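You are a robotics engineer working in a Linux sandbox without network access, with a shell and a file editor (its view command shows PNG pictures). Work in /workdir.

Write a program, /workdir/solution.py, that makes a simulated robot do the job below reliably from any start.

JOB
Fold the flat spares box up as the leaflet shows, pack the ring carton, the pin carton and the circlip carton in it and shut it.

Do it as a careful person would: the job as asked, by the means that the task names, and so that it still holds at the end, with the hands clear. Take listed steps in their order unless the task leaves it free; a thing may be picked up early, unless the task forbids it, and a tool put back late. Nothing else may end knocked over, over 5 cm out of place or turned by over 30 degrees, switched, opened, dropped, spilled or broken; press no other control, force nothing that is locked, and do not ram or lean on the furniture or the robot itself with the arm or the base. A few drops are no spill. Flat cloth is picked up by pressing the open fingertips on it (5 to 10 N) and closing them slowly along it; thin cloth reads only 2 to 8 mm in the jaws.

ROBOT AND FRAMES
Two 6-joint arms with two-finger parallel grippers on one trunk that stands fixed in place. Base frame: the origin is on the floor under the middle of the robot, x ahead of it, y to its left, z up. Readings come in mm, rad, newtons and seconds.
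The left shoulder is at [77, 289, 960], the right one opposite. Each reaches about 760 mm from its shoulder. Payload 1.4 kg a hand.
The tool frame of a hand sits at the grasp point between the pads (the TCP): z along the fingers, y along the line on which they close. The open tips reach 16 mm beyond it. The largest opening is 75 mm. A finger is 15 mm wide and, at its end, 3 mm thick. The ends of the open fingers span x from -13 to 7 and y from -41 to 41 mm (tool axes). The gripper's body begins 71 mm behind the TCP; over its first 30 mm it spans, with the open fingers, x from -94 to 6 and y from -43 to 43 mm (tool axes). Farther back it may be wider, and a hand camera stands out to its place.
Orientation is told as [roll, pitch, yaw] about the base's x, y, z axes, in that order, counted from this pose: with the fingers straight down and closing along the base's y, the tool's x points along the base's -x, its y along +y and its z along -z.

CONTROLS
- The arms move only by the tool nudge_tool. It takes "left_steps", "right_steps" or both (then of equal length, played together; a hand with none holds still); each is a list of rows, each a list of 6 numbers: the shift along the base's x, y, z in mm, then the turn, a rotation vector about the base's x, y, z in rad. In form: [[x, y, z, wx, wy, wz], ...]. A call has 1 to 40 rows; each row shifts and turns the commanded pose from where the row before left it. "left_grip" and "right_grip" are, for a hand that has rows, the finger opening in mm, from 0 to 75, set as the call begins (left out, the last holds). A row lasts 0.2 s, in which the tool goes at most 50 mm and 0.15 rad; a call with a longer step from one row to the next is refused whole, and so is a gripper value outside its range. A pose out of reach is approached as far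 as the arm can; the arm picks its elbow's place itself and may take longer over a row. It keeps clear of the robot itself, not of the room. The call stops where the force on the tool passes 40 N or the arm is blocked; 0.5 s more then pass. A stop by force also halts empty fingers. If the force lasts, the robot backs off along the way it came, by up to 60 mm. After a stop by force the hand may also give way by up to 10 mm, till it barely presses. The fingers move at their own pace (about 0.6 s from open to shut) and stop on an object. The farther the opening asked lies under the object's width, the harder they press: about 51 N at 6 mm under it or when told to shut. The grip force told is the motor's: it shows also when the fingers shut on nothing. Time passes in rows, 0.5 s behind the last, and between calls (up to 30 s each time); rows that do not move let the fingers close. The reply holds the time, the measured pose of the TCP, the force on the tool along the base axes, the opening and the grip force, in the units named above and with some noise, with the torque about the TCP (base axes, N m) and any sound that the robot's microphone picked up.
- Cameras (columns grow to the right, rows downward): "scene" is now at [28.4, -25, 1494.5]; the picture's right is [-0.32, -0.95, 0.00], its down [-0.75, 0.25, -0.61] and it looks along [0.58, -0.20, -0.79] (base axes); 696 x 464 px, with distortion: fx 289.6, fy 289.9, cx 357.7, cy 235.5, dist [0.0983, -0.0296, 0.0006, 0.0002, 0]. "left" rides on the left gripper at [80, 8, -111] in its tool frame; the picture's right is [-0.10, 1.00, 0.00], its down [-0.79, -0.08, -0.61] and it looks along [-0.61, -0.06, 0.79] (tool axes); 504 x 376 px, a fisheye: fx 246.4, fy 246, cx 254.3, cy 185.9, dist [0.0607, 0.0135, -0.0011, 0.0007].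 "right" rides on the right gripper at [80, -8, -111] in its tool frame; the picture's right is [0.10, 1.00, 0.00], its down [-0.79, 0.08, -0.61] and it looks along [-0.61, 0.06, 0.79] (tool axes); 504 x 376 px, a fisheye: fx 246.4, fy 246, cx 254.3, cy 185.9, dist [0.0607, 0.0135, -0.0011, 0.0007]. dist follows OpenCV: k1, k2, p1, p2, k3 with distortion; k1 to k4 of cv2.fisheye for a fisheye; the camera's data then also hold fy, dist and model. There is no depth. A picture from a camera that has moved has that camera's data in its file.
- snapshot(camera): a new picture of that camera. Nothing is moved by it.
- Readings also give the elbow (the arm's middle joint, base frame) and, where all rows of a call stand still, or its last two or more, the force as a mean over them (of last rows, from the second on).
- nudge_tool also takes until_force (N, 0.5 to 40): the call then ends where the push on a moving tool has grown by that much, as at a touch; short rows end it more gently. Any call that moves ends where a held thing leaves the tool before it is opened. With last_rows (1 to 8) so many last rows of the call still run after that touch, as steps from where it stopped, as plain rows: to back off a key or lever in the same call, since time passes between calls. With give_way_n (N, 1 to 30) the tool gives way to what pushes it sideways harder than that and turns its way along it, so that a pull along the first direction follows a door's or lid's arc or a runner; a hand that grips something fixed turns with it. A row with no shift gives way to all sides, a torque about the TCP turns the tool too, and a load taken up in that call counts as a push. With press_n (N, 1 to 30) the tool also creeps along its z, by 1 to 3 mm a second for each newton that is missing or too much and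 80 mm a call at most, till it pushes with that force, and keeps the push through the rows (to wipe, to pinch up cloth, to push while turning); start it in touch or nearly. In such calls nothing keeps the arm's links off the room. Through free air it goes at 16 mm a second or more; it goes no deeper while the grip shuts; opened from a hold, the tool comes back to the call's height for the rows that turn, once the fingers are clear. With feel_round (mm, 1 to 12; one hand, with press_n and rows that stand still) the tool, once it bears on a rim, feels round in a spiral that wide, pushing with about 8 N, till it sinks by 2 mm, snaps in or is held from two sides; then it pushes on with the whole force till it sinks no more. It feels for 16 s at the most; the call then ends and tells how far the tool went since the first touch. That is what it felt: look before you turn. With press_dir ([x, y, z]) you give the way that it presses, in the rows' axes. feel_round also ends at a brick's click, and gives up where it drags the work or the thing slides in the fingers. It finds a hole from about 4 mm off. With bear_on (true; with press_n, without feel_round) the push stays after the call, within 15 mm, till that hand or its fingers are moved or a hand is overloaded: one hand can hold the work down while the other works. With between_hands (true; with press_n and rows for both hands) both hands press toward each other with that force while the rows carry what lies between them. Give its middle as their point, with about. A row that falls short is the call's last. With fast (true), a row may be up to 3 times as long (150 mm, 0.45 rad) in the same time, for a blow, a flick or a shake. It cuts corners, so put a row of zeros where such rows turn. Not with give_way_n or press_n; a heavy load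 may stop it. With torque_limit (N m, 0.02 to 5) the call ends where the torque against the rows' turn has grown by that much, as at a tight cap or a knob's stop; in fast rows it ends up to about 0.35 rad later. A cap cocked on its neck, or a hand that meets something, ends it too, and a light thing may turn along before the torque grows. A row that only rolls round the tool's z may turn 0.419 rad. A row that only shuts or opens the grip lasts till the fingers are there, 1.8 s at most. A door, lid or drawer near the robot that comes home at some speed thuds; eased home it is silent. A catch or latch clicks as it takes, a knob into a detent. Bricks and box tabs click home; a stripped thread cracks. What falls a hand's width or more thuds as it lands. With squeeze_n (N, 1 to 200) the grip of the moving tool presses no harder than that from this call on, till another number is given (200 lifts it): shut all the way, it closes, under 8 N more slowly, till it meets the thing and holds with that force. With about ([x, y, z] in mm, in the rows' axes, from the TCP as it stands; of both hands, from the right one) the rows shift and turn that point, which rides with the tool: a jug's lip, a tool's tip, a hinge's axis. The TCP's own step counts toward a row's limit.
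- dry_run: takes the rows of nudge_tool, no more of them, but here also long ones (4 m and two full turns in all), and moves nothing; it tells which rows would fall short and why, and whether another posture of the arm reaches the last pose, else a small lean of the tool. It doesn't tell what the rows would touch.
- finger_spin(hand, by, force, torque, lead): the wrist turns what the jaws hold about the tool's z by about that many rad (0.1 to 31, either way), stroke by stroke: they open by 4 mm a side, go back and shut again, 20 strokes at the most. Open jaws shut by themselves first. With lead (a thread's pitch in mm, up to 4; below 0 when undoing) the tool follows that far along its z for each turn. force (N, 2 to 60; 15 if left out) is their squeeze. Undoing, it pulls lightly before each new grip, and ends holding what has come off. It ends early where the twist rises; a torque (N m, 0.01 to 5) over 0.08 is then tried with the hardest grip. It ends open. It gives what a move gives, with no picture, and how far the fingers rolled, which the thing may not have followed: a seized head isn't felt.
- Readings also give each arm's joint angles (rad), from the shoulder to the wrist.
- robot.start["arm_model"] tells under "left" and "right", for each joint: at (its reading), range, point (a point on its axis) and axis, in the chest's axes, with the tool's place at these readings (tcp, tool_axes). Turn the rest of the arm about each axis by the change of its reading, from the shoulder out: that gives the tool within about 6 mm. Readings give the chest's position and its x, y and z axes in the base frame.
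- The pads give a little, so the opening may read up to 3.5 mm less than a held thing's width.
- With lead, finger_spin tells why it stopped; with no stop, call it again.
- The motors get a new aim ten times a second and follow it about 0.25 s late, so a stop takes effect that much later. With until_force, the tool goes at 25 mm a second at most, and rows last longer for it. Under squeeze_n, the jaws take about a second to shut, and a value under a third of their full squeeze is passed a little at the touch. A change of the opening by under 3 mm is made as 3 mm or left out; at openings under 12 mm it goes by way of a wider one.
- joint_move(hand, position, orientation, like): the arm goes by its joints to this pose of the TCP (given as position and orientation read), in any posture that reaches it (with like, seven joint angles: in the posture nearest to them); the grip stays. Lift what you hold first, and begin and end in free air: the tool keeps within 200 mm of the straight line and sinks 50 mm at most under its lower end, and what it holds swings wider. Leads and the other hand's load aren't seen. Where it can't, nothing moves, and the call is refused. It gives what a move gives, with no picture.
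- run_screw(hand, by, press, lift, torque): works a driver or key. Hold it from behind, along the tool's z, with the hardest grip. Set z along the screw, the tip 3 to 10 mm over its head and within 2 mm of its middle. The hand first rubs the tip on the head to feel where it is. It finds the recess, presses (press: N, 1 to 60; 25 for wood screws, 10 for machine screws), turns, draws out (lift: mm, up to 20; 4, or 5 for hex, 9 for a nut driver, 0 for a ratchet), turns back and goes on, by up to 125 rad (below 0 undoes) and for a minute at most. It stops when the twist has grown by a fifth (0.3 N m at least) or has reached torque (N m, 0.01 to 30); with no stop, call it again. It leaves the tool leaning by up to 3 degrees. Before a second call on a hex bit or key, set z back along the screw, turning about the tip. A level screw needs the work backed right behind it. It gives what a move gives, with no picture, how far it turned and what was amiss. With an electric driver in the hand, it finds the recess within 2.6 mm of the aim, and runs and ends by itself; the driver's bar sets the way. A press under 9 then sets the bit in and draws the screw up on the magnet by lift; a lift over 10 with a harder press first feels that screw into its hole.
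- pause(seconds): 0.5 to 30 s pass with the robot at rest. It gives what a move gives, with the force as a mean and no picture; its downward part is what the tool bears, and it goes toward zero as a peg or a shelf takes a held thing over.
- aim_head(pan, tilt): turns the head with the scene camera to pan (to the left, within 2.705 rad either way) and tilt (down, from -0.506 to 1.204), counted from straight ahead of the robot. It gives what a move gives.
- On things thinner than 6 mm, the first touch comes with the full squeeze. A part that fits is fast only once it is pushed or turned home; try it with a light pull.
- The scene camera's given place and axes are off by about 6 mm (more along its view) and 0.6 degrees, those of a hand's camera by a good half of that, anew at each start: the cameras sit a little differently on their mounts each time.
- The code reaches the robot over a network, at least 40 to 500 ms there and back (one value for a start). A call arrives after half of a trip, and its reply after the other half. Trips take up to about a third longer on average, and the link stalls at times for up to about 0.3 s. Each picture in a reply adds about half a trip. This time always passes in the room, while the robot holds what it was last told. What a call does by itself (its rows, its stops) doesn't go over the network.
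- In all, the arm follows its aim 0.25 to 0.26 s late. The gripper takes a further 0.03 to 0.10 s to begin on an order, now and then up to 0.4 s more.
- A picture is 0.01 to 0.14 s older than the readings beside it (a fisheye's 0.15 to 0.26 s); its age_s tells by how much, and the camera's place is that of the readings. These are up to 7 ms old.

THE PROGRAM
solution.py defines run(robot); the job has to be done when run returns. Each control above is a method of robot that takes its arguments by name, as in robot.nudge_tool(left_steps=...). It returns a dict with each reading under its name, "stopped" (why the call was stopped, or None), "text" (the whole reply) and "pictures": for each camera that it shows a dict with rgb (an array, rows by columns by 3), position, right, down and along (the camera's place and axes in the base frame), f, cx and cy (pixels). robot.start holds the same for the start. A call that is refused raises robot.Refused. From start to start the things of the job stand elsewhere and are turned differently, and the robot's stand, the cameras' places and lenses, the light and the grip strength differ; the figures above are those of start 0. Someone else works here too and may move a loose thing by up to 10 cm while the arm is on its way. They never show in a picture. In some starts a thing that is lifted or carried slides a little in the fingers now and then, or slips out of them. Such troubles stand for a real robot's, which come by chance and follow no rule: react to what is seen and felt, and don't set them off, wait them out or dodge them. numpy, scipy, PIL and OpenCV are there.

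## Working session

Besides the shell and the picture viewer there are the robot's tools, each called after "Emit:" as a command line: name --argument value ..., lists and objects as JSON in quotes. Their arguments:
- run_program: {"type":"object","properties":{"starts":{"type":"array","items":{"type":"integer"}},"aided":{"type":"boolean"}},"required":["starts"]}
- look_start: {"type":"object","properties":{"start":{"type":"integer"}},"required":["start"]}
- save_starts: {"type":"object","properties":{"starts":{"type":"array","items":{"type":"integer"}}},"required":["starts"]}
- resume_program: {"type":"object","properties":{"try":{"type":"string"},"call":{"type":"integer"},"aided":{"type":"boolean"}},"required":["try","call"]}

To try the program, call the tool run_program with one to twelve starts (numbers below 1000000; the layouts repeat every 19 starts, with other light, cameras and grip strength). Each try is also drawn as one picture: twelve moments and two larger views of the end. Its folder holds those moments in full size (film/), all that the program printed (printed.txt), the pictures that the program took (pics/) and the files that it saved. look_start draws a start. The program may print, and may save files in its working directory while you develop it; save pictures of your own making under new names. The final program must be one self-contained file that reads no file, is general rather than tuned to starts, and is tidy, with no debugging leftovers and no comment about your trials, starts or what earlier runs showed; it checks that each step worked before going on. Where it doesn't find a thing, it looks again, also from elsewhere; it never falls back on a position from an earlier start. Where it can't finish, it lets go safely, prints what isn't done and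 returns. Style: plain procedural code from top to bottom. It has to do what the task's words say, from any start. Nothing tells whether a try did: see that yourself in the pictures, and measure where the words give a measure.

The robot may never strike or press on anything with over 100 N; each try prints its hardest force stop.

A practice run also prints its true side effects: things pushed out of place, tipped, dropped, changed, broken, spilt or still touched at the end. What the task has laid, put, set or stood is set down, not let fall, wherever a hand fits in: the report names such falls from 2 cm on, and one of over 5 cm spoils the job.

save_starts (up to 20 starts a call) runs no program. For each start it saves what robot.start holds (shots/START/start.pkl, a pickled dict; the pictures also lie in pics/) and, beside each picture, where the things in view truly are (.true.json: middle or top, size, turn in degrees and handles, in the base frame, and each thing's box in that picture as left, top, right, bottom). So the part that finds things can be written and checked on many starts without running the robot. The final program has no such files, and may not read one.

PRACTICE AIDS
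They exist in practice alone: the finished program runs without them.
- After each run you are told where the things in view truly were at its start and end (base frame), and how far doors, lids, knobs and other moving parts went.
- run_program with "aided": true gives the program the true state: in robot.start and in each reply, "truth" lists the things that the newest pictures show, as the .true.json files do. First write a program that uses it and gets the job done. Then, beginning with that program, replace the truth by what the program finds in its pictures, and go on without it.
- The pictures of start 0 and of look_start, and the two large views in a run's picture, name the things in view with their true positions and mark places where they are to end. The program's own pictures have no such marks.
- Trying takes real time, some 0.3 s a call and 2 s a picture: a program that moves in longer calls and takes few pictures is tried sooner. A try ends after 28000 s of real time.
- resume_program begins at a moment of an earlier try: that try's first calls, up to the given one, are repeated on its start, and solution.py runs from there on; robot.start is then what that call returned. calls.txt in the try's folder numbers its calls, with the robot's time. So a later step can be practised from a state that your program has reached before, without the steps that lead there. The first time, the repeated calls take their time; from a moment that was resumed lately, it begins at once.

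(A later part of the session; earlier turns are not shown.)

```bash
cd /workdir && ./p "" 170 '>>|put|!!|\[[0-9]+\]|---'
```

```text
== 125_start138
--- pack_cartons at call 573, clock 0
 583 >> pack lid: r 0.0/0.3 at [-48.   4.   2.] z [ 18.  31. -93.] hold [0, 0] [  0.  -0. 100.] var 0.0 1s
   put ring [-50.3   2.    7.5] [373.0, 48.0, 752.0]
 608 >> pack lid: l 0.0/0.1 at [48.  4.  3.] z [ 24.  -1. -97.] hold [0, 0] [ -0.   0. 100.] var 0.0 1s
   put ring [45.9  0.6  7.5] [471.0, 46.0, 752.0]
 633 >> pack lid: l 0.0/3.0 at [-48. -20.   0.] z [ 57.  -0. -82.] hold [0, 0] [ -0.  -0. 100.] var 0.0 0s
   put pin [-41.3 -21.9   8.5] [380.0, 25.0, 753.0]
 656 >> pack lid: l 0.0/0.8 at [-64.  16.   5.] z [ 12. -14. -98.] hold [0, 0] [  0.  -0. 100.] var 0.0 0s
   put pin [-66.7  19.    8.5] [360.0, 64.0, 753.0]
 679 >> pack lid: r 0.0/0.1 at [-24.   4.   2.] z [  2.  24. -97.] hold [0, 0] [ -0.   0. 100.] var 0.0 1s
   put circlip [-25.2   5.8   7.5] [400.0, 51.0, 752.0]
 700 >> pack lid: l 0.0/1.5 at [-24. -20.   0.] z [ 24.  -0. -97.] hold [0, 0] [ -0.   0. 100.] var 0.0 1s
   put circlip [-25.2 -16.3   7.5] [401.0, 26.0, 752.0]
--- end at call 721, clock 1587
```

```bash
cd /workdir && grep -n 'packed' src/[a-l]*.py src/n*.py | cut -c1-170; ./build.py all
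```

```text
src/b_state.py:31:                          cartons={}, packed={}, leaflet=(np.array([3000.0, 0, 0]), np.eye(3)), table=None,
src/d_things.py:152:    """Distances from the leaflet and the cartons that are not packed."""
src/d_things.py:155:        if name not in job.packed:
src/n_shut.py:231:        print("The box is folded, packed and shut.")
```

Emit:
run_program --starts '[166,167,168,169,170,171,172,173,174,175,176,177]' --aided true

```text
start 166: the program ran to its end; ended at 1479 s after 696 calls; force stops 0; side effects: none; picture: runs/126_start166/film.png
truly, at the start (base frame, mm): flat spares box middle [301.0, 43.0, 741.0], turned 7.0 degrees; ring carton middle [238.0, -277.0, 749.0], turned -94.0 degrees; flat spares box inside top [301.0, 45.0, 743.0], turned 7.0 degrees; pin carton middle [200.0, -173.0, 750.0], turned 138.0 degrees; circlip carton middle [333.0, -280.0, 749.0], turned -172.0 degrees; flat spares box left side middle [181.0, 29.0, 741.0], turned to 0.0 degrees (shut 90.0, open 0.0); flat spares box back wall middle [290.0, 138.0, 741.0], turned to -0.0 degrees (shut 90.0, open 0.0); flat spares box front wall middle [312.0, -52.0, 741.0], turned to -0.0 degrees (shut 90.0, open 0.0); flat spares box left back ear middle [170.0, 124.0, 741.0], turned to 0.0 degrees (shut 90.0, open 0.0); flat spares box wall top middle [315.0, -79.0, 741.0], turned to -0.0 degrees (shut 90.0, open 0.0); flat spares box left front ear middle [192.0, -68.0, 741.0], turned to -0.0 degrees (shut 90.0, open 0.0); flat spares box right side middle [421.0, 57.0, 741.0], turned to 0.0 degrees (shut 90.0, open 0.0); flat spares box inner wall middle [318.0, -106.0, 741.0], turned to -0.0 degrees (shut 90.0, open 0.0);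 flat spares box right back ear middle [410.0, 151.0, 741.0], turned to 0.0 degrees (shut 90.0, open 0.0); flat spares box lid middle [280.0, 228.0, 741.0], turned to -0.0 degrees (shut 90.0, open 0.0); flat spares box right front ear middle [432.0, -40.0, 741.0], turned to -0.0 degrees (shut 90.0, open 0.0)
truly, at the end (base frame, mm): flat spares box inside top [379.0, 56.0, 743.0], turned 23.0 degrees; flat spares box back wall middle [352.0, 121.0, 766.0], turned to 87.5 degrees (shut 90.0, open 0.0); flat spares box lid middle [377.0, 61.0, 787.0], turned to 94.8 degrees (shut 90.0, open 0.0); flat spares box right side middle [469.0, 91.0, 766.0], turned to 89.6 degrees (shut 90.0, open 0.0); leaflet middle [611.0, 130.0, 873.0], turned -87.0 degrees; flat spares box left front ear middle [344.0, -35.0, 766.0], turned to 89.6 degrees (shut 90.0, open 0.0); flat spares box left lid wing middle [293.0, 23.0, 769.0], turned to 88.4 degrees (shut 90.0, open 0.0)
truly, parts that move: flat spares box left side turns from 90 (shut) to 0 (open) degrees: 0 at the start, 0 to 133.8 on the way, 89.6 at the end; flat spares box back wall turns from 90 (shut) to 0 (open) degrees: -0 at the start, -0.4 to 90.6 on the way, 87.5 at the end; flat spares box front wall turns from 90 (shut) to 0 (open) degrees: -0 at the start, -0 to 102.6 on the way, 89.4 at the end; flat spares box left back ear turns from 90 (shut) to 0 (open) degrees: 0 at the start, 0 to 157.5 on the way, 89.6 at the end; flat spares box wall top turns from 90 (shut) to 0 (open) degrees: -0 at the start, -0 to 98.3 on the way, 84.6 at the end; flat spares box left front ear turns from 90 (shut) to 0 (open) degrees: -0 at the start, -0.1 to 140.1 on the way, 89.6 at the end; flat spares box right side turns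 from 90 (shut) to 0 (open) degrees: 0 at the start, 0 to 135.6 on the way, 89.6 at the end; flat spares box inner wall turns from 90 (shut) to 0 (open) degrees: -0 at the start, -0 to 107.9 on the way, 94.5 at the end

start 167: the program ran to its end; ended at 1368 s after 631 calls; force stops 0; side effects: none; picture: runs/126_start167/film.png
truly, at the start (base frame, mm): flat spares box middle [355.0, 105.0, 741.0], turned 15.0 degrees; ring carton middle [355.0, -171.0, 749.0], turned -72.0 degrees; flat spares box inside top [355.0, 107.0, 743.0], turned 15.0 degrees; pin carton middle [435.0, -197.0, 750.0], turned 33.0 degrees; circlip carton middle [459.0, -111.0, 749.0], turned -172.0 degrees; flat spares box left side middle [239.0, 74.0, 741.0], turned to 0.0 degrees (shut 90.0, open 0.0); flat spares box back wall middle [331.0, 198.0, 741.0], turned to -0.0 degrees (shut 90.0, open 0.0); flat spares box front wall middle [380.0, 13.0, 741.0], turned to -0.0 degrees (shut 90.0, open 0.0); flat spares box left back ear middle [214.0, 166.0, 741.0], turned to 0.0 degrees (shut 90.0, open 0.0); flat spares box left front ear middle [264.0, -20.0, 741.0], turned to -0.0 degrees (shut 90.0, open 0.0); flat spares box wall top middle [387.0, -14.0, 741.0], turned to -0.0 degrees (shut 90.0, open 0.0); flat spares box inner wall middle [394.0, -40.0, 741.0], turned to -0.0 degrees (shut 90.0, open 0.0); flat spares box right side middle [472.0, 136.0, 741.0], turned to 0.0 degrees (shut 90.0, open 0.0); flat spares box right back ear middle [447.0, 228.0, 741.0], turned to 0.0 degrees (shut 90.0, open 0.0); flat spares box lid middle [307.0, 285.0, 741.0], turned to -0.0 degrees (shut 90.0, open 0.0); flat spares box right front ear middle [497.0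, 42.0, 741.0], turned to -0.0 degrees (shut 90.0, open 0.0)
truly, at the end (base frame, mm): flat spares box middle [419.0, 37.0, 741.0], turned -3.0 degrees; flat spares box inside top [419.0, 38.0, 743.0], turned -3.0 degrees; flat spares box left back ear middle [352.0, 108.0, 766.0], turned to 89.6 degrees (shut 90.0, open 0.0); leaflet middle [630.0, 273.0, 873.0], turned -90.0 degrees; flat spares box back wall middle [422.0, 109.0, 766.0], turned to 87.5 degrees (shut 90.0, open 0.0); flat spares box left lid wing middle [326.0, 46.0, 768.0], turned to 87.8 degrees (shut 90.0, open 0.0); flat spares box lid middle [419.0, 44.0, 786.0], turned to 95.3 degrees (shut 90.0, open 0.0); flat spares box left side middle [322.0, 41.0, 766.0], turned to 89.7 degrees (shut 90.0, open 0.0); flat spares box wall top middle [415.0, -32.0, 790.0], turned to 78.0 degrees (shut 90.0, open 0.0)
truly, parts that move: flat spares box left side turns from 90 (shut) to 0 (open) degrees: 0 at the start, 0 to 134.8 on the way, 89.7 at the end; flat spares box back wall turns from 90 (shut) to 0 (open) degrees: -0 at the start, -0.5 to 90.5 on the way, 87.5 at the end; flat spares box front wall turns from 90 (shut) to 0 (open) degrees: -0 at the start, -0 to 99.9 on the way, 89.5 at the end; flat spares box left back ear turns from 90 (shut) to 0 (open) degrees: 0 at the start, -1.2 to 131.6 on the way, 89.6 at the end; flat spares box left front ear turns from 90 (shut) to 0 (open) degrees: -0 at the start, -1.2 to 132.4 on the way, 89.6 at the end; flat spares box wall top turns from 90 (shut) to 0 (open) degrees: -0 at the start, -0 to 98.6 on the way, 78 at the end; flat spares box inner wall turns from 90 (shut) to 0 (open) degrees: -0 at the start, -1.3 to 109.6 on the way,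 101 at the end; flat spares box right side turns from 90 (shut) to 0 (open) degrees: 0 at the start, 0 to 134.1 on the way, 88.7 at the end

start 168: the program ran to its end; ended at 1494 s after 634 calls; force stops 0; side effects: none; picture: runs/126_start168/film.png
truly, at the start (base frame, mm): flat spares box middle [359.0, 159.0, 741.0], turned 22.0 degrees; ring carton middle [342.0, -188.0, 749.0], turned 72.0 degrees; flat spares box inside top [358.0, 160.0, 743.0], turned 22.0 degrees; pin carton middle [454.0, -85.0, 750.0], turned 115.0 degrees; circlip carton middle [235.0, -62.0, 749.0], turned 9.0 degrees; flat spares box left side middle [246.0, 114.0, 741.0], turned to 0.0 degrees (shut 90.0, open 0.0); flat spares box front wall middle [394.0, 70.0, 741.0], turned to -0.0 degrees (shut 90.0, open 0.0); flat spares box left front ear middle [282.0, 24.0, 741.0], turned to -0.0 degrees (shut 90.0, open 0.0); flat spares box wall top middle [404.0, 44.0, 741.0], turned to -0.0 degrees (shut 90.0, open 0.0); flat spares box inner wall middle [414.0, 19.0, 741.0], turned to -0.0 degrees (shut 90.0, open 0.0); flat spares box back wall middle [323.0, 248.0, 741.0], turned to -0.0 degrees (shut 90.0, open 0.0); flat spares box left back ear middle [212.0, 203.0, 741.0], turned to 0.0 degrees (shut 90.0, open 0.0); flat spares box right side middle [471.0, 203.0, 741.0], turned to 0.0 degrees (shut 90.0, open 0.0); flat spares box right front ear middle [507.0, 112.0, 741.0], turned to -0.0 degrees (shut 90.0, open 0.0); flat spares box right back ear middle [436.0, 292.0, 741.0], turned to 0.0 degrees (shut 90.0, open 0.0); flat spares box lid middle [290.0, 332.0, 741.0], turned to -0.0 degrees (shut 90.0, open 0.0)
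truly, at the end (base frame, mm): flat spares box inside top [425.0, 39.0, 743.0], turned 1.0 degrees; flat spares box left back ear middle [354.0, 104.0, 766.0], turned to 89.7 degrees (shut 90.0, open 0.0); flat spares box back wall middle [423.0, 110.0, 766.0], turned to 87.5 degrees (shut 90.0, open 0.0); flat spares box left lid wing middle [332.0, 40.0, 769.0], turned to 87.8 degrees (shut 90.0, open 0.0); flat spares box lid middle [425.0, 45.0, 788.0], turned to 94.2 degrees (shut 90.0, open 0.0); flat spares box left side middle [328.0, 35.0, 766.0], turned to 89.7 degrees (shut 90.0, open 0.0); leaflet middle [671.0, 233.0, 873.0], turned -90.0 degrees; flat spares box wall top middle [427.0, -31.0, 790.0], turned to 82.7 degrees (shut 90.0, open 0.0)
truly, parts that move: flat spares box left side turns from 90 (shut) to 0 (open) degrees: 0 at the start, 0 to 134.2 on the way, 89.7 at the end; flat spares box front wall turns from 90 (shut) to 0 (open) degrees: -0 at the start, -0 to 98.5 on the way, 89.4 at the end; flat spares box left front ear turns from 90 (shut) to 0 (open) degrees: -0 at the start, -0.3 to 129.6 on the way, 89.6 at the end; flat spares box wall top turns from 90 (shut) to 0 (open) degrees: -0 at the start, -0 to 98 on the way, 82.7 at the end; flat spares box inner wall turns from 90 (shut) to 0 (open) degrees: -0 at the start, -1 to 108.5 on the way, 96.4 at the end; flat spares box back wall turns from 90 (shut) to 0 (open) degrees: -0 at the start, -0 to 90.6 on the way, 87.5 at the end; flat spares box left back ear turns from 90 (shut) to 0 (open) degrees: 0 at the start, -0.3 to 157 on the way, 89.7 at the end; flat spares box right side turns from 90 (shut) to 0 (open) degrees: 0 at the start, 0 to 134.8 on the way, 89 at the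 end

start 169: the program ran to its end; ended at 1350 s after 636 calls; force stops 0; side effects: none; picture: runs/126_start169/film.png
truly, at the start (base frame, mm): flat spares box middle [427.0, 135.0, 741.0], turned 36.0 degrees; ring carton middle [315.0, -131.0, 749.0], turned -164.0 degrees; flat spares box inside top [426.0, 136.0, 743.0], turned 36.0 degrees; pin carton middle [535.0, -163.0, 750.0], turned -39.0 degrees; circlip carton middle [515.0, -101.0, 749.0], turned -160.0 degrees; flat spares box left back ear middle [274.0, 142.0, 741.0], turned to 0.0 degrees (shut 90.0, open 0.0); flat spares box left front ear middle [386.0, -15.0, 741.0], turned to -0.0 degrees (shut 90.0, open 0.0); flat spares box back wall middle [371.0, 213.0, 741.0], turned to -0.0 degrees (shut 90.0, open 0.0); flat spares box left side middle [329.0, 65.0, 741.0], turned to 0.0 degrees (shut 90.0, open 0.0); flat spares box left lid wing middle [227.0, 224.0, 741.0], turned to 0.0 degrees (shut 90.0, open 0.0); flat spares box lid middle [319.0, 286.0, 741.0], turned to -0.0 degrees (shut 90.0, open 0.0); flat spares box lid flap middle [268.0, 356.0, 741.0], turned to 0.0 degrees (shut 90.0, open 0.0); flat spares box inner wall middle [515.0, 13.0, 741.0], turned to -0.0 degrees (shut 90.0, open 0.0); flat spares box front wall middle [483.0, 57.0, 741.0], turned to -0.0 degrees (shut 90.0, open 0.0); flat spares box right back ear middle [469.0, 283.0, 741.0], turned to 0.0 degrees (shut 90.0, open 0.0); flat spares box wall top middle [499.0, 35.0, 741.0], turned to -0.0 degrees (shut 90.0, open 0.0)
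truly, at the end (base frame, mm): flat spares box inside top [427.0, 41.0, 743.0], turned 1.0 degrees; flat spares box left back ear middle [356.0, 106.0, 766.0], turned to 89.4 degrees (shut 90.0, open 0.0); flat spares box back wall middle [425.0, 112.0, 766.0], turned to 87.5 degrees (shut 90.0, open 0.0); flat spares box left lid wing middle [334.0, 42.0, 768.0], turned to 87.8 degrees (shut 90.0, open 0.0); flat spares box lid middle [427.0, 47.0, 786.0], turned to 95.1 degrees (shut 90.0, open 0.0); flat spares box left side middle [331.0, 37.0, 766.0], turned to 89.7 degrees (shut 90.0, open 0.0); flat spares box wall top middle [429.0, -29.0, 790.0], turned to 89.4 degrees (shut 90.0, open 0.0)
truly, parts that move: flat spares box left back ear turns from 90 (shut) to 0 (open) degrees: 0 at the start, -2.6 to 152.3 on the way, 89.4 at the end; flat spares box left front ear turns from 90 (shut) to 0 (open) degrees: -0 at the start, -2.6 to 131 on the way, 89.6 at the end; flat spares box back wall turns from 90 (shut) to 0 (open) degrees: -0 at the start, -0.5 to 90.6 on the way, 87.5 at the end; flat spares box left side turns from 90 (shut) to 0 (open) degrees: 0 at the start, 0 to 135.7 on the way, 89.7 at the end; flat spares box left lid wing turns from 90 (shut) to 0 (open) degrees: 0 at the start, -0.6 to 152.1 on the way, 87.8 at the end; flat spares box lid turns from 90 (shut) to 0 (open) degrees: -0 at the start, -0 to 95.1 on the way, 95.1 at the end; flat spares box lid flap turns from 90 (shut) to 0 (open) degrees: 0 at the start, -19.8 to 114.5 on the way, 84.6 at the end; flat spares box inner wall turns from 90 (shut) to 0 (open) degrees: -0 at the start, -1.4 to 110.4 on the way, 89.8 at the end

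start 170: the program ran to its end; ended at 1574 s after 753 calls; force stops 1, the hardest at 40 N; side effects: none; picture: runs/126_start170/film.png
truly, at the start (base frame, mm): flat spares box middle [338.0, 138.0, 741.0], turned 24.0 degrees; ring carton middle [473.0, -67.0, 749.0], turned -132.0 degrees; flat spares box inside top [338.0, 140.0, 743.0], turned 24.0 degrees; pin carton middle [530.0, -123.0, 750.0], turned 74.0 degrees; circlip carton middle [567.0, -29.0, 749.0], turned 55.0 degrees; flat spares box left side middle [228.0, 90.0, 741.0], turned to 0.0 degrees (shut 90.0, open 0.0); flat spares box back wall middle [300.0, 226.0, 741.0], turned to -0.0 degrees (shut 90.0, open 0.0); flat spares box front wall middle [377.0, 51.0, 741.0], turned to -0.0 degrees (shut 90.0, open 0.0); flat spares box left back ear middle [190.0, 177.0, 741.0], turned to 0.0 degrees (shut 90.0, open 0.0); flat spares box wall top middle [388.0, 26.0, 741.0], turned to -0.0 degrees (shut 90.0, open 0.0); flat spares box left front ear middle [267.0, 1.0, 741.0], turned to -0.0 degrees (shut 90.0, open 0.0); flat spares box right side middle [449.0, 187.0, 741.0], turned to 0.0 degrees (shut 90.0, open 0.0); flat spares box inner wall middle [399.0, 1.0, 741.0], turned to -0.0 degrees (shut 90.0, open 0.0); flat spares box right back ear middle [410.0, 274.0, 741.0], turned to 0.0 degrees (shut 90.0, open 0.0); flat spares box lid middle [263.0, 309.0, 741.0], turned to -0.0 degrees (shut 90.0, open 0.0); flat spares box right front ear middle [488.0, 98.0, 741.0], turned to -0.0 degrees (shut 90.0, open 0.0)
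truly, at the end (base frame, mm): flat spares box inside top [431.0, 44.0, 743.0], turned 2.0 degrees; leaflet middle [532.0, 431.0, 873.0], turned -46.0 degrees; flat spares box left back ear middle [359.0, 109.0, 766.0], turned to 89.4 degrees (shut 90.0, open 0.0); flat spares box back wall middle [428.0, 115.0, 766.0], turned to 87.5 degrees (shut 90.0, open 0.0); flat spares box left lid wing middle [338.0, 44.0, 769.0], turned to 88.6 degrees (shut 90.0, open 0.0); flat spares box lid middle [430.0, 50.0, 787.0], turned to 94.8 degrees (shut 90.0, open 0.0); flat spares box left side middle [334.0, 39.0, 766.0], turned to 89.7 degrees (shut 90.0, open 0.0)
truly, parts that move: flat spares box left side turns from 90 (shut) to 0 (open) degrees: 0 at the start, 0 to 134.5 on the way, 89.7 at the end; flat spares box back wall turns from 90 (shut) to 0 (open) degrees: -0 at the start, -1.2 to 90.5 on the way, 87.5 at the end; flat spares box front wall turns from 90 (shut) to 0 (open) degrees: -0 at the start, -0 to 95.4 on the way, 89.5 at the end; flat spares box left back ear turns from 90 (shut) to 0 (open) degrees: 0 at the start, -0.6 to 148.1 on the way, 89.4 at the end; flat spares box wall top turns from 90 (shut) to 0 (open) degrees: -0 at the start, -0 to 98.4 on the way, 80 at the end; flat spares box left front ear turns from 90 (shut) to 0 (open) degrees: -0 at the start, -0.7 to 134.3 on the way, 89.6 at the end; flat spares box right side turns from 90 (shut) to 0 (open) degrees: 0 at the start, 0 to 133.6 on the way, 88.8 at the end; flat spares box inner wall turns from 90 (shut) to 0 (open) degrees: -0 at the start, -1.4 to 108.9 on the way, 99 at the end

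start 171: the program ran to its end; ended at 1578 s after 727 calls; force stops 0; side effects: none; picture: runs/126_start171/film.png
truly, at the start (base frame, mm): flat spares box middle [484.0, 100.0, 741.0], turned -9.0 degrees; ring carton middle [482.0, -226.0, 749.0], turned -63.0 degrees; flat spares box inside top [484.0, 102.0, 743.0], turned -9.0 degrees; pin carton middle [589.0, -179.0, 750.0], turned -159.0 degrees; circlip carton middle [415.0, -128.0, 749.0], turned 177.0 degrees; flat spares box left side middle [365.0, 118.0, 741.0], turned to 0.0 degrees (shut 90.0, open 0.0); flat spares box left front ear middle [350.0, 22.0, 741.0], turned to -0.0 degrees (shut 90.0, open 0.0); flat spares box left back ear middle [379.0, 212.0, 741.0], turned to 0.0 degrees (shut 90.0, open 0.0); flat spares box front wall middle [470.0, 6.0, 741.0], turned to -0.0 degrees (shut 90.0, open 0.0); flat spares box wall top middle [466.0, -21.0, 741.0], turned to -0.0 degrees (shut 90.0, open 0.0); flat spares box inner wall middle [462.0, -48.0, 741.0], turned to -0.0 degrees (shut 90.0, open 0.0); flat spares box back wall middle [498.0, 195.0, 741.0], turned to -0.0 degrees (shut 90.0, open 0.0); flat spares box left lid wing middle [403.0, 304.0, 741.0], turned to 0.0 degrees (shut 90.0, open 0.0); flat spares box lid middle [511.0, 285.0, 741.0], turned to -0.0 degrees (shut 90.0, open 0.0); flat spares box right side middle [603.0, 82.0, 741.0], turned to 0.0 degrees (shut 90.0, open 0.0); flat spares box right front ear middle [589.0, -14.0, 741.0], turned to -0.0 degrees (shut 90.0, open 0.0)
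truly, at the end (base frame, mm): flat spares box inside top [446.0, 71.0, 743.0], turned 6.0 degrees; flat spares box left back ear middle [370.0, 129.0, 766.0], turned to 89.4 degrees (shut 90.0, open 0.0); flat spares box back wall middle [438.0, 141.0, 766.0], turned to 87.5 degrees (shut 90.0, open 0.0); flat spares box lid middle [446.0, 76.0, 787.0], turned to 94.6 degrees (shut 90.0, open 0.0); flat spares box left lid wing middle [354.0, 63.0, 769.0], turned to 88.7 degrees (shut 90.0, open 0.0); flat spares box left side middle [350.0, 58.0, 766.0], turned to 89.7 degrees (shut 90.0, open 0.0)
truly, parts that move: flat spares box left side turns from 90 (shut) to 0 (open) degrees: 0 at the start, 0 to 132.5 on the way, 89.7 at the end; flat spares box left front ear turns from 90 (shut) to 0 (open) degrees: -0 at the start, -0 to 130.2 on the way, 89.6 at the end; flat spares box left back ear turns from 90 (shut) to 0 (open) degrees: 0 at the start, 0 to 156 on the way, 89.4 at the end; flat spares box front wall turns from 90 (shut) to 0 (open) degrees: -0 at the start, -0 to 99 on the way, 89.4 at the end; flat spares box wall top turns from 90 (shut) to 0 (open) degrees: -0 at the start, -0 to 98.3 on the way, 83.5 at the end; flat spares box inner wall turns from 90 (shut) to 0 (open) degrees: -0 at the start, -0 to 108.7 on the way, 95.6 at the end; flat spares box back wall turns from 90 (shut) to 0 (open) degrees: -0 at the start, -0.2 to 90.6 on the way, 87.5 at the end; flat spares box left lid wing turns from 90 (shut) to 0 (open) degrees: 0 at the start, -0.6 to 155.2 on the way, 88.7 at the end

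start 172: the program ran to its end; ended at 1514 s after 704 calls; force stops 0; side effects: none; picture: runs/126_start172/film.png
truly, at the start (base frame, mm): flat spares box middle [490.0, 120.0, 741.0], turned 4.0 degrees; ring carton middle [612.0, -178.0, 749.0], turned -52.0 degrees; flat spares box inside top [490.0, 122.0, 743.0], turned 4.0 degrees; pin carton middle [485.0, -88.0, 750.0], turned 15.0 degrees; circlip carton middle [445.0, -173.0, 749.0], turned -140.0 degrees; flat spares box left side middle [370.0, 112.0, 741.0], turned to 0.0 degrees (shut 90.0, open 0.0); flat spares box left back ear middle [364.0, 207.0, 741.0], turned to 0.0 degrees (shut 90.0, open 0.0); flat spares box left front ear middle [376.0, 15.0, 741.0], turned to -0.0 degrees (shut 90.0, open 0.0); flat spares box left lid wing middle [368.0, 302.0, 741.0], turned to 0.0 degrees (shut 90.0, open 0.0); flat spares box back wall middle [484.0, 216.0, 741.0], turned to -0.0 degrees (shut 90.0, open 0.0); flat spares box inner wall middle [500.0, -30.0, 741.0], turned to -0.0 degrees (shut 90.0, open 0.0); flat spares box front wall middle [497.0, 25.0, 741.0], turned to -0.0 degrees (shut 90.0, open 0.0); flat spares box wall top middle [498.0, -3.0, 741.0], turned to -0.0 degrees (shut 90.0, open 0.0); flat spares box lid middle [478.0, 306.0, 741.0], turned to 0.0 degrees (shut 90.0, open 0.0); flat spares box right side middle [611.0, 128.0, 741.0], turned to 0.0 degrees (shut 90.0, open 0.0); flat spares box lid flap middle [473.0, 392.0, 741.0], turned to 0.0 degrees (shut 90.0, open 0.0)
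truly, at the end (base frame, mm): flat spares box inside top [441.0, 51.0, 743.0], turned 0.0 degrees; flat spares box left back ear middle [371.0, 118.0, 766.0], turned to 89.4 degrees (shut 90.0, open 0.0); flat spares box back wall middle [441.0, 122.0, 766.0], turned to 87.5 degrees (shut 90.0, open 0.0); flat spares box left lid wing middle [349.0, 54.0, 769.0], turned to 88.8 degrees (shut 90.0, open 0.0); flat spares box lid middle [441.0, 57.0, 787.0], turned to 94.2 degrees (shut 90.0, open 0.0); flat spares box left side middle [345.0, 49.0, 766.0], turned to 89.6 degrees (shut 90.0, open 0.0)
truly, parts that move: flat spares box left side turns from 90 (shut) to 0 (open) degrees: 0 at the start, 0 to 134.6 on the way, 89.6 at the end; flat spares box left back ear turns from 90 (shut) to 0 (open) degrees: 0 at the start, -0.9 to 153.9 on the way, 89.4 at the end; flat spares box left front ear turns from 90 (shut) to 0 (open) degrees: -0 at the start, -0.9 to 126.6 on the way, 89.6 at the end; flat spares box left lid wing turns from 90 (shut) to 0 (open) degrees: 0 at the start, -1.1 to 154.8 on the way, 88.8 at the end; flat spares box back wall turns from 90 (shut) to 0 (open) degrees: -0 at the start, -0.5 to 90.6 on the way, 87.5 at the end; flat spares box inner wall turns from 90 (shut) to 0 (open) degrees: -0 at the start, -1.4 to 108.2 on the way, 99 at the end; flat spares box front wall turns from 90 (shut) to 0 (open) degrees: -0 at the start, -0.1 to 97.3 on the way, 89.5 at the end; flat spares box wall top turns from 90 (shut) to 0 (open) degrees: -0 at the start, -0 to 96.2 on the way, 80.1 at the end

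start 173: the program ran to its end; ended at 1204 s after 606 calls; force stops 1, the hardest at 40 N; side effects: none; picture: runs/126_start173/film.png
truly, at the start (base frame, mm): flat spares box middle [437.0, 122.0, 741.0], turned 14.0 degrees; ring carton middle [409.0, -154.0, 749.0], turned -121.0 degrees; flat spares box inside top [437.0, 124.0, 743.0], turned 14.0 degrees; pin carton middle [487.0, -105.0, 750.0], turned 123.0 degrees; circlip carton middle [289.0, -77.0, 749.0], turned 168.0 degrees; flat spares box left side middle [320.0, 92.0, 741.0], turned to 0.0 degrees (shut 90.0, open 0.0); flat spares box left back ear middle [297.0, 184.0, 741.0], turned to 0.0 degrees (shut 90.0, open 0.0); flat spares box left front ear middle [344.0, -2.0, 741.0], turned to -0.0 degrees (shut 90.0, open 0.0); flat spares box back wall middle [413.0, 215.0, 741.0], turned to -0.0 degrees (shut 90.0, open 0.0); flat spares box front wall middle [461.0, 29.0, 741.0], turned to -0.0 degrees (shut 90.0, open 0.0); flat spares box inner wall middle [474.0, -23.0, 741.0], turned to -0.0 degrees (shut 90.0, open 0.0); flat spares box left lid wing middle [283.0, 278.0, 741.0], turned to 0.0 degrees (shut 90.0, open 0.0); flat spares box wall top middle [468.0, 3.0, 741.0], turned to -0.0 degrees (shut 90.0, open 0.0); flat spares box lid middle [391.0, 302.0, 741.0], turned to -0.0 degrees (shut 90.0, open 0.0); flat spares box right side middle [554.0, 152.0, 741.0], turned to 0.0 degrees (shut 90.0, open 0.0); flat spares box right back ear middle [530.0, 244.0, 741.0], turned to 0.0 degrees (shut 90.0, open 0.0)
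truly, at the end (base frame, mm): flat spares box middle [421.0, 54.0, 741.0], turned 31.0 degrees; flat spares box inside top [420.0, 55.0, 743.0], turned 31.0 degrees; flat spares box back wall middle [383.0, 116.0, 766.0], turned to 87.6 degrees (shut 90.0, open 0.0); flat spares box lid middle [417.0, 60.0, 786.0], turned to 95.2 degrees (shut 90.0, open 0.0); flat spares box right side middle [504.0, 104.0, 766.0], turned to 89.7 degrees (shut 90.0, open 0.0)
truly, parts that move: flat spares box left side turns from 90 (shut) to 0 (open) degrees: 0 at the start, 0 to 134.4 on the way, 89.7 at the end; flat spares box left back ear turns from 90 (shut) to 0 (open) degrees: 0 at the start, -0.4 to 150.6 on the way, 89.7 at the end; flat spares box left front ear turns from 90 (shut) to 0 (open) degrees: -0 at the start, -0.5 to 133.7 on the way, 89.6 at the end; flat spares box back wall turns from 90 (shut) to 0 (open) degrees: -0 at the start, -0.5 to 90.5 on the way, 87.6 at the end; flat spares box front wall turns from 90 (shut) to 0 (open) degrees: -0 at the start, -0.1 to 96.2 on the way, 89.4 at the end; flat spares box inner wall turns from 90 (shut) to 0 (open) degrees: -0 at the start, -0 to 110.2 on the way, 95.3 at the end; flat spares box left lid wing turns from 90 (shut) to 0 (open) degrees: 0 at the start, 0 to 155.5 on the way, 88.6 at the end; flat spares box wall top turns from 90 (shut) to 0 (open) degrees: -0 at the start, -0 to 96.8 on the way, 83.8 at the end

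start 174: the program ran to its end; ended at 1468 s after 682 calls; force stops 0; side effects: none; picture: runs/126_start174/film.png
truly, at the start (base frame, mm): flat spares box middle [465.0, 247.0, 741.0], turned -160.0 degrees; ring carton middle [431.0, -119.0, 749.0], turned -96.0 degrees; flat spares box inside top [466.0, 245.0, 743.0], turned -160.0 degrees; pin carton middle [531.0, -169.0, 750.0], turned 56.0 degrees; circlip carton middle [362.0, -14.0, 749.0], turned 164.0 degrees; flat spares box right side middle [352.0, 205.0, 741.0], turned to 0.0 degrees (shut 90.0, open 0.0); flat spares box right front ear middle [318.0, 297.0, 741.0], turned to -0.0 degrees (shut 90.0, open 0.0); flat spares box right back ear middle [385.0, 116.0, 741.0], turned to 0.0 degrees (shut 90.0, open 0.0); flat spares box front wall middle [432.0, 337.0, 741.0], turned to -0.0 degrees (shut 90.0, open 0.0); flat spares box right lid wing middle [427.0, 31.0, 741.0], turned to 0.0 degrees (shut 90.0, open 0.0); flat spares box back wall middle [498.0, 157.0, 741.0], turned to -0.0 degrees (shut 90.0, open 0.0); flat spares box wall top middle [422.0, 363.0, 741.0], turned to -0.0 degrees (shut 90.0, open 0.0); flat spares box inner wall middle [413.0, 388.0, 741.0], turned to 0.0 degrees (shut 90.0, open 0.0); flat spares box lid middle [530.0, 72.0, 741.0], turned to 0.0 degrees (shut 90.0, open 0.0); flat spares box lid flap middle [560.0, -8.0, 741.0], turned to 0.0 degrees (shut 90.0, open 0.0); flat spares box left side middle [578.0, 289.0, 741.0], turned to 0.0 degrees (shut 90.0, open 0.0)
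truly, at the end (base frame, mm): flat spares box middle [426.0, 36.0, 741.0], turned 0.0 degrees; flat spares box inside top [426.0, 38.0, 743.0], turned 0.0 degrees; flat spares box left back ear middle [357.0, 105.0, 766.0], turned to 89.4 degrees (shut 90.0, open 0.0); flat spares box back wall middle [426.0, 109.0, 766.0], turned to 87.4 degrees (shut 90.0, open 0.0); flat spares box left lid wing middle [333.0, 41.0, 771.0], turned to 87.8 degrees (shut 90.0, open 0.0); flat spares box lid middle [426.0, 43.0, 789.0], turned to 92.9 degrees (shut 90.0, open 0.0); flat spares box left side middle [329.0, 37.0, 766.0], turned to 89.7 degrees (shut 90.0, open 0.0); flat spares box wall top middle [425.0, -33.0, 790.0], turned to 81.5 degrees (shut 90.0, open 0.0)
truly, parts that move: flat spares box right side turns from 90 (shut) to 0 (open) degrees: 0 at the start, 0 to 134.8 on the way, 88.9 at the end; flat spares box right front ear turns from 90 (shut) to 0 (open) degrees: -0 at the start, -1.4 to 133.5 on the way, 89.6 at the end; flat spares box right back ear turns from 90 (shut) to 0 (open) degrees: 0 at the start, -1.4 to 152.2 on the way, 90.1 at the end; flat spares box front wall turns from 90 (shut) to 0 (open) degrees: -0 at the start, -0 to 100.8 on the way, 89.5 at the end; flat spares box right lid wing turns from 90 (shut) to 0 (open) degrees: 0 at the start, -0.8 to 156.3 on the way, 89.5 at the end; flat spares box back wall turns from 90 (shut) to 0 (open) degrees: -0 at the start, -1.2 to 90.6 on the way, 87.4 at the end; flat spares box wall top turns from 90 (shut) to 0 (open) degrees: -0 at the start, -0 to 98.7 on the way, 81.5 at the end; flat spares box inner wall turns from 90 (shut) to 0 (open) degrees: 0 at the start, -1.3 to 109.7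 on the way, 97.5 at the end

start 175: the program ran to its end; ended at 1910 s after 807 calls; force stops 0; side effects: none; picture: runs/126_start175/film.png
truly, at the start (base frame, mm): flat spares box middle [372.0, 136.0, 741.0], turned 2.0 degrees; ring carton middle [448.0, -132.0, 749.0], turned 167.0 degrees; flat spares box inside top [372.0, 137.0, 743.0], turned 2.0 degrees; pin carton middle [535.0, -189.0, 750.0], turned -83.0 degrees; circlip carton middle [525.0, -75.0, 749.0], turned -74.0 degrees; flat spares box left side middle [251.0, 132.0, 741.0], turned to 0.0 degrees (shut 90.0, open 0.0); flat spares box left front ear middle [255.0, 34.0, 741.0], turned to -0.0 degrees (shut 90.0, open 0.0); flat spares box front wall middle [375.0, 40.0, 741.0], turned to -0.0 degrees (shut 90.0, open 0.0); flat spares box wall top middle [376.0, 13.0, 741.0], turned to -0.0 degrees (shut 90.0, open 0.0); flat spares box left back ear middle [248.0, 227.0, 741.0], turned to 0.0 degrees (shut 90.0, open 0.0); flat spares box back wall middle [369.0, 231.0, 741.0], turned to -0.0 degrees (shut 90.0, open 0.0); flat spares box inner wall middle [377.0, -14.0, 741.0], turned to -0.0 degrees (shut 90.0, open 0.0); flat spares box right side middle [492.0, 140.0, 741.0], turned to 0.0 degrees (shut 90.0, open 0.0); flat spares box right front ear middle [496.0, 42.0, 741.0], turned to -0.0 degrees (shut 90.0, open 0.0); flat spares box left lid wing middle [255.0, 321.0, 741.0], turned to 0.0 degrees (shut 90.0, open 0.0); flat spares box right back ear middle [489.0, 235.0, 741.0], turned to 0.0 degrees (shut 90.0, open 0.0)
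truly, at the end (base frame, mm): flat spares box inside top [427.0, 47.0, 743.0], turned 29.0 degrees; flat spares box back wall middle [392.0, 109.0, 766.0], turned to 87.5 degrees (shut 90.0, open 0.0); flat spares box lid middle [424.0, 51.0, 787.0], turned to 94.2 degrees (shut 90.0, open 0.0)
truly, parts that move: flat spares box left side turns from 90 (shut) to 0 (open) degrees: 0 at the start, 0 to 135.3 on the way, 89.5 at the end; flat spares box left front ear turns from 90 (shut) to 0 (open) degrees: -0 at the start, -1.9 to 150.7 on the way, 89.6 at the end; flat spares box front wall turns from 90 (shut) to 0 (open) degrees: -0 at the start, -0 to 105.8 on the way, 89.5 at the end; flat spares box wall top turns from 90 (shut) to 0 (open) degrees: -0 at the start, -0 to 98.8 on the way, 79.9 at the end; flat spares box left back ear turns from 90 (shut) to 0 (open) degrees: 0 at the start, -1.9 to 156.4 on the way, 89.6 at the end; flat spares box back wall turns from 90 (shut) to 0 (open) degrees: -0 at the start, -0.9 to 90.6 on the way, 87.5 at the end; flat spares box inner wall turns from 90 (shut) to 0 (open) degrees: -0 at the start, -0 to 111 on the way, 99.1 at the end; flat spares box right side turns from 90 (shut) to 0 (open) degrees: 0 at the start, 0 to 130.8 on the way, 89.5 at the end

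start 176: the program ran to its end; ended at 1701 s after 788 calls; force stops 0; side effects: none; picture: runs/126_start176/film.png
truly, at the start (base frame, mm): flat spares box middle [367.0, 73.0, 741.0], turned 40.0 degrees; ring carton middle [548.0, -103.0, 749.0], turned 148.0 degrees; flat spares box inside top [366.0, 74.0, 743.0], turned 40.0 degrees; pin carton middle [608.0, 44.0, 750.0], turned 177.0 degrees; circlip carton middle [419.0, -175.0, 749.0], turned 180.0 degrees; flat spares box left front ear middle [338.0, -79.0, 741.0], turned to -0.0 degrees (shut 90.0, open 0.0); flat spares box inner wall middle [464.0, -42.0, 741.0], turned to 0.0 degrees (shut 90.0, open 0.0); flat spares box wall top middle [447.0, -21.0, 741.0], turned to -0.0 degrees (shut 90.0, open 0.0); flat spares box front wall middle [429.0, 0.0, 741.0], turned to -0.0 degrees (shut 90.0, open 0.0); flat spares box left side middle [275.0, -5.0, 741.0], turned to 0.0 degrees (shut 90.0, open 0.0); flat spares box back wall middle [306.0, 146.0, 741.0], turned to -0.0 degrees (shut 90.0, open 0.0); flat spares box lid middle [247.0, 215.0, 741.0], turned to 0.0 degrees (shut 90.0, open 0.0); flat spares box left back ear middle [214.0, 68.0, 741.0], turned to 0.0 degrees (shut 90.0, open 0.0); flat spares box right back ear middle [398.0, 223.0, 741.0], turned to 0.0 degrees (shut 90.0, open 0.0); flat spares box left lid wing middle [161.0, 147.0, 741.0], turned to 0.0 degrees (shut 90.0, open 0.0); flat spares box right lid wing middle [330.0, 289.0, 741.0], turned to 0.0 degrees (shut 90.0, open 0.0)
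truly, at the end (base frame, mm): flat spares box inside top [412.0, -3.0, 743.0], turned 22.0 degrees; leaflet middle [445.0, 400.0, 873.0], turned -33.0 degrees; flat spares box left front ear middle [375.0, -93.0, 766.0], turned to 89.6 degrees (shut 90.0, open 0.0); flat spares box wall top middle [438.0, -68.0, 790.0], turned to 89.1 degrees (shut 90.0, open 0.0); flat spares box back wall middle [386.0, 63.0, 766.0], turned to 87.5 degrees (shut 90.0, open 0.0); flat spares box front wall middle [439.0, -71.0, 766.0], turned to 89.4 degrees (shut 90.0, open 0.0); flat spares box left side middle [323.0, -40.0, 766.0], turned to 89.7 degrees (shut 90.0, open 0.0); flat spares box inner wall middle [436.0, -65.0, 766.0], turned to 90.1 degrees (shut 90.0, open 0.0); flat spares box left lid wing middle [325.0, -34.0, 768.0], turned to 88.3 degrees (shut 90.0, open 0.0); flat spares box lid flap middle [435.0, -60.0, 763.0], turned to 84.3 degrees (shut 90.0, open 0.0)
truly, parts that move: flat spares box left front ear turns from 90 (shut) to 0 (open) degrees: -0 at the start, -3.2 to 128.2 on the way, 89.6 at the end; flat spares box inner wall turns from 90 (shut) to 0 (open) degrees: 0 at the start, -0.3 to 108.1 on the way, 90.1 at the end; flat spares box wall top turns from 90 (shut) to 0 (open) degrees: -0 at the start, -0 to 97.7 on the way, 89.1 at the end; flat spares box front wall turns from 90 (shut) to 0 (open) degrees: -0 at the start, -2.5 to 96.6 on the way, 89.4 at the end; flat spares box left side turns from 90 (shut) to 0 (open) degrees: 0 at the start, 0 to 136 on the way, 89.7 at the end; flat spares box back wall turns from 90 (shut) to 0 (open) degrees: -0 at the start, -0.9 to 90.6 on the way, 87.5 at the end; flat spares box lid turns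 from 90 (shut) to 0 (open) degrees: 0 at the start, -0.2 to 95.3 on the way, 95.3 at the end; flat spares box left back ear turns from 90 (shut) to 0 (open) degrees: 0 at the start, -3.2 to 154.3 on the way, 89.5 at the end

start 177: the program ran to its end; ended at 1568 s after 688 calls; force stops 0; side effects: none; picture: runs/126_start177/film.png
truly, at the start (base frame, mm): flat spares box middle [428.0, 57.0, 741.0], turned -3.0 degrees; ring carton middle [625.0, -139.0, 749.0], turned -59.0 degrees; flat spares box inside top [428.0, 59.0, 743.0], turned -3.0 degrees; pin carton middle [462.0, -198.0, 750.0], turned 113.0 degrees; circlip carton middle [343.0, -167.0, 749.0], turned 13.0 degrees; flat spares box left side middle [308.0, 63.0, 741.0], turned to 0.0 degrees (shut 90.0, open 0.0); flat spares box left back ear middle [312.0, 158.0, 741.0], turned to 0.0 degrees (shut 90.0, open 0.0); flat spares box back wall middle [433.0, 153.0, 741.0], turned to -0.0 degrees (shut 90.0, open 0.0); flat spares box left front ear middle [303.0, -34.0, 741.0], turned to -0.0 degrees (shut 90.0, open 0.0); flat spares box left lid wing middle [327.0, 252.0, 741.0], turned to 0.0 degrees (shut 90.0, open 0.0); flat spares box front wall middle [423.0, -38.0, 741.0], turned to -0.0 degrees (shut 90.0, open 0.0); flat spares box wall top middle [422.0, -66.0, 741.0], turned to -0.0 degrees (shut 90.0, open 0.0); flat spares box lid middle [437.0, 243.0, 741.0], turned to -0.0 degrees (shut 90.0, open 0.0); flat spares box inner wall middle [421.0, -93.0, 741.0], turned to -0.0 degrees (shut 90.0, open 0.0); flat spares box right side middle [549.0, 51.0, 741.0], turned to 0.0 degrees (shut 90.0, open 0.0); flat spares box right back ear middle [553.0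, 147.0, 741.0], turned to 0.0 degrees (shut 90.0, open 0.0)
truly, at the end (base frame, mm): flat spares box inside top [430.0, 44.0, 743.0], turned 0.0 degrees; flat spares box left back ear middle [360.0, 111.0, 766.0], turned to 89.4 degrees (shut 90.0, open 0.0); flat spares box back wall middle [429.0, 115.0, 766.0], turned to 87.5 degrees (shut 90.0, open 0.0); flat spares box left lid wing middle [337.0, 47.0, 769.0], turned to 89.2 degrees (shut 90.0, open 0.0); flat spares box lid middle [430.0, 50.0, 787.0], turned to 94.4 degrees (shut 90.0, open 0.0); flat spares box left side middle [333.0, 42.0, 766.0], turned to 89.6 degrees (shut 90.0, open 0.0); flat spares box wall top middle [430.0, -26.0, 790.0], turned to 80.1 degrees (shut 90.0, open 0.0)
truly, parts that move: flat spares box left side turns from 90 (shut) to 0 (open) degrees: 0 at the start, 0 to 135.5 on the way, 89.6 at the end; flat spares box left back ear turns from 90 (shut) to 0 (open) degrees: 0 at the start, -2.2 to 156.5 on the way, 89.4 at the end; flat spares box back wall turns from 90 (shut) to 0 (open) degrees: -0 at the start, -0.1 to 90.6 on the way, 87.5 at the end; flat spares box left front ear turns from 90 (shut) to 0 (open) degrees: -0 at the start, -2.2 to 133.9 on the way, 89.6 at the end; flat spares box left lid wing turns from 90 (shut) to 0 (open) degrees: 0 at the start, 0 to 154.8 on the way, 89.2 at the end; flat spares box front wall turns from 90 (shut) to 0 (open) degrees: -0 at the start, -0.1 to 99.7 on the way, 89.5 at the end; flat spares box wall top turns from 90 (shut) to 0 (open) degrees: -0 at the start, -1 to 98.4 on the way, 80.1 at the end; flat spares box lid turns from 90 (shut) to 0 (open) degrees: -0 at the start, -0 to 94.4 on the way, 94.4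 at the end
```

```bash
cd /workdir; ./p "" 150 '!!|--- (end|fail)|Error|thud'
```

```text
== 126_start166
--- end at call 696, clock 1479
== 126_start167
--- end at call 631, clock 1367
== 126_start168
--- end at call 634, clock 1492
== 126_start169
--- end at call 636, clock 1349
== 126_start170
--- end at call 753, clock 1573
== 126_start171
--- end at call 727, clock 1577
== 126_start172
 347 !! the inner wall has sprung open 
--- end at call 704, clock 1513
== 126_start173
--- end at call 606, clock 1204
== 126_start174
--- end at call 682, clock 1467
== 126_start175
 369 !! the inner wall was not caught  s- 92 fe- 90 s+ 89 fe+ 89 fr 87 rim 83 in 49
 411 !! the inner wall was not caught  s- 92 fe- 90 s+ 89 fe+ 89 fr 86 rim 79 in 52
 452 !! the inner wall was not caught  s- 92 fe- 90 fe+ 89 fr 86 rim 72 in 64
--- end at call 807, clock 1910
== 126_start176
 203 !! the box did not follow the hand  s+ 92 lid 9 TILT 12
--- end at call 788, clock 1700
== 126_start177
 539 !! a carton is not in the jaws 
--- end at call 688, clock 1567
```

```bash
cd /workdir && for s in 170 173; do echo == $s; grep -n -i -B4 -A3 -E 'force|stopped' runs/126_start$s/out.txt | cut -c1-230 | head -30; done; echo; grep -n -B5 -A6 'not in the jaws' runs/126_start177/out.txt | cut -c1-200; grep -n -B5 -A5 'did not follow' runs/126_start176/out.txt | cut -c1-200
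```

```text
== 170
19-  94 l 106/112 box 341 139 y24 (-3 -3 -1)
20- 102 l 100/107 box 371 144 y22 (-1 -4 -1)
21- 102 >> pry side-: l 0.0/0.4 at [-145.  -35.] z [   0.   -0. -100.] hold [0, 0] [ -0.   0. 100.] var 0.0 2s
22- 104 l 64/66 box 371 144 y22 (-2 -3 -0)
23:   [108] stopped in row 8 (left hand): the force on the tool passed its limit at 40 N (the readings are from after the stop); the commanded pose is now the measured one
24- 115 l 78/80 box 370 144 y22 (-4 -2 -1) s- 5/10
25- 115 >> lift side-: r 0.4/1.2 at [-145.  -45.] z [  5.  46. -89.] hold [ 32. -20.] [-10. -59. -80.] var 0.0 1s
26- 119 r 82/92 box 370 144 y22 (-4 -2 -0)
== 173
65- 287 >> roll inner: r 0.3/1.2 at -12 z [ 26.  -0. -97.] hold [ 0. 40.] [0. 0. 0.] var 0.0 1s
66- 291 r 37/65 box 402 94 y15 (+7 -10 -0)
67-       pushed 98% 10.3 N  fe- 122 fe+ 122 fr 96 rim 55 in 16
68-   [315] heard: click, click
69:   [316] stopped in row 2 (right hand): the force on the tool passed its limit at 40 N (the readings are from after the stop); the commanded pose is now the measured one
70- 320 r 42/43 box 404 92 y16 (+5 -8 -1) s- 89 fe- 90 s+ 89 fe+ 90 fr 90 rim 80 in 99
71---- square_back_ears at call 320, clock 691
72- 320 >> stroke back ear-: l 0.1/1.1 at [-141.  110.] z [ 13. -31. -94.] hold [  0. -20.] [  3.  31. -95.] var 0.0 1s

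113- 505 l 160/195 box 438 105 y46 (+3 -0 -1)
114- 519 l 118/180 box 430 113 y46 (+7 -3 -1) lid 22 flp 58 TILT 3
115---- pack_cartons at call 519, clock 1242
116- 529 A 270/284 box 439 106 y47 (+2 -0 -1) bk 18/15
117- 529 >> pack lid: r 0.0/0.5 at [-48.   4.   2.] z [ 55. -16. -82.] hold [0, 0] [  0.   0. 100.] var 0.0 1s
118: 539 !! a carton is not in the jaws 
119- 547 A 258/282 box 439 106 y47 (+2 -0 -1)
120- 550 >> pack lid: r 0.0/0.5 at [-48.   4.   2.] z [ 55. -16. -82.] hold [0, 0] [  0.  -0. 100.] var 0.0 1s
121- 562 r 134/145 box 439 106 y47 (+0 -3 -0)
122- 573 >> pack lid: r 0.0/1.8 at [8. 4. 2.] z [ 43. -18. -88.] hold [0, 0] [  0.  -0. 100.] var 0.0 0s
123- 585 r 76/81 box 442 110 y48 (+1 -4 -1)
124- 596 >> pack lid: l 0.0/0.3 at [64.  4.  2.] z [-21. -29. -93.] hold [0, 0] [ -0.  -0. 100.] var 0.0 1s
39-       pushed 99% 0.6 N  fe+ 142
40- 195 l 73/80 box 337 59 y52 (+1 +2 +1) fe+ 83
41- 195 >> slide l at [107.9   0.   24. ] from [338.  61.  53.] to [380.  15. 142.]
42- 199 l 83/89 box 337 59 y52 (+1 +3 +1)
43-   [203] stopped in row 13 (left hand): the arm was blocked; the commanded pose is now the measured one
44: 203 !! the box did not follow the hand  s+ 92 lid 9 TILT 12
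45- 213 A 123/126 box 342 71 y75 (+2 +2 +0) s+ 79 lid -0
46- 213 >> slide l at [102.3   0.   24. ] from [344.  73.  75.] to [380.  15. 142.]
47- 215 l 81/90 box 342 71 y75 (+2 +2 +0)
48-   [220] stopped in row 4 (left hand): the held thing left the tool; the commanded pose is now the measured one
49- 226 l 91/94 box 400 42 y132 (+1 +4 +0)
```

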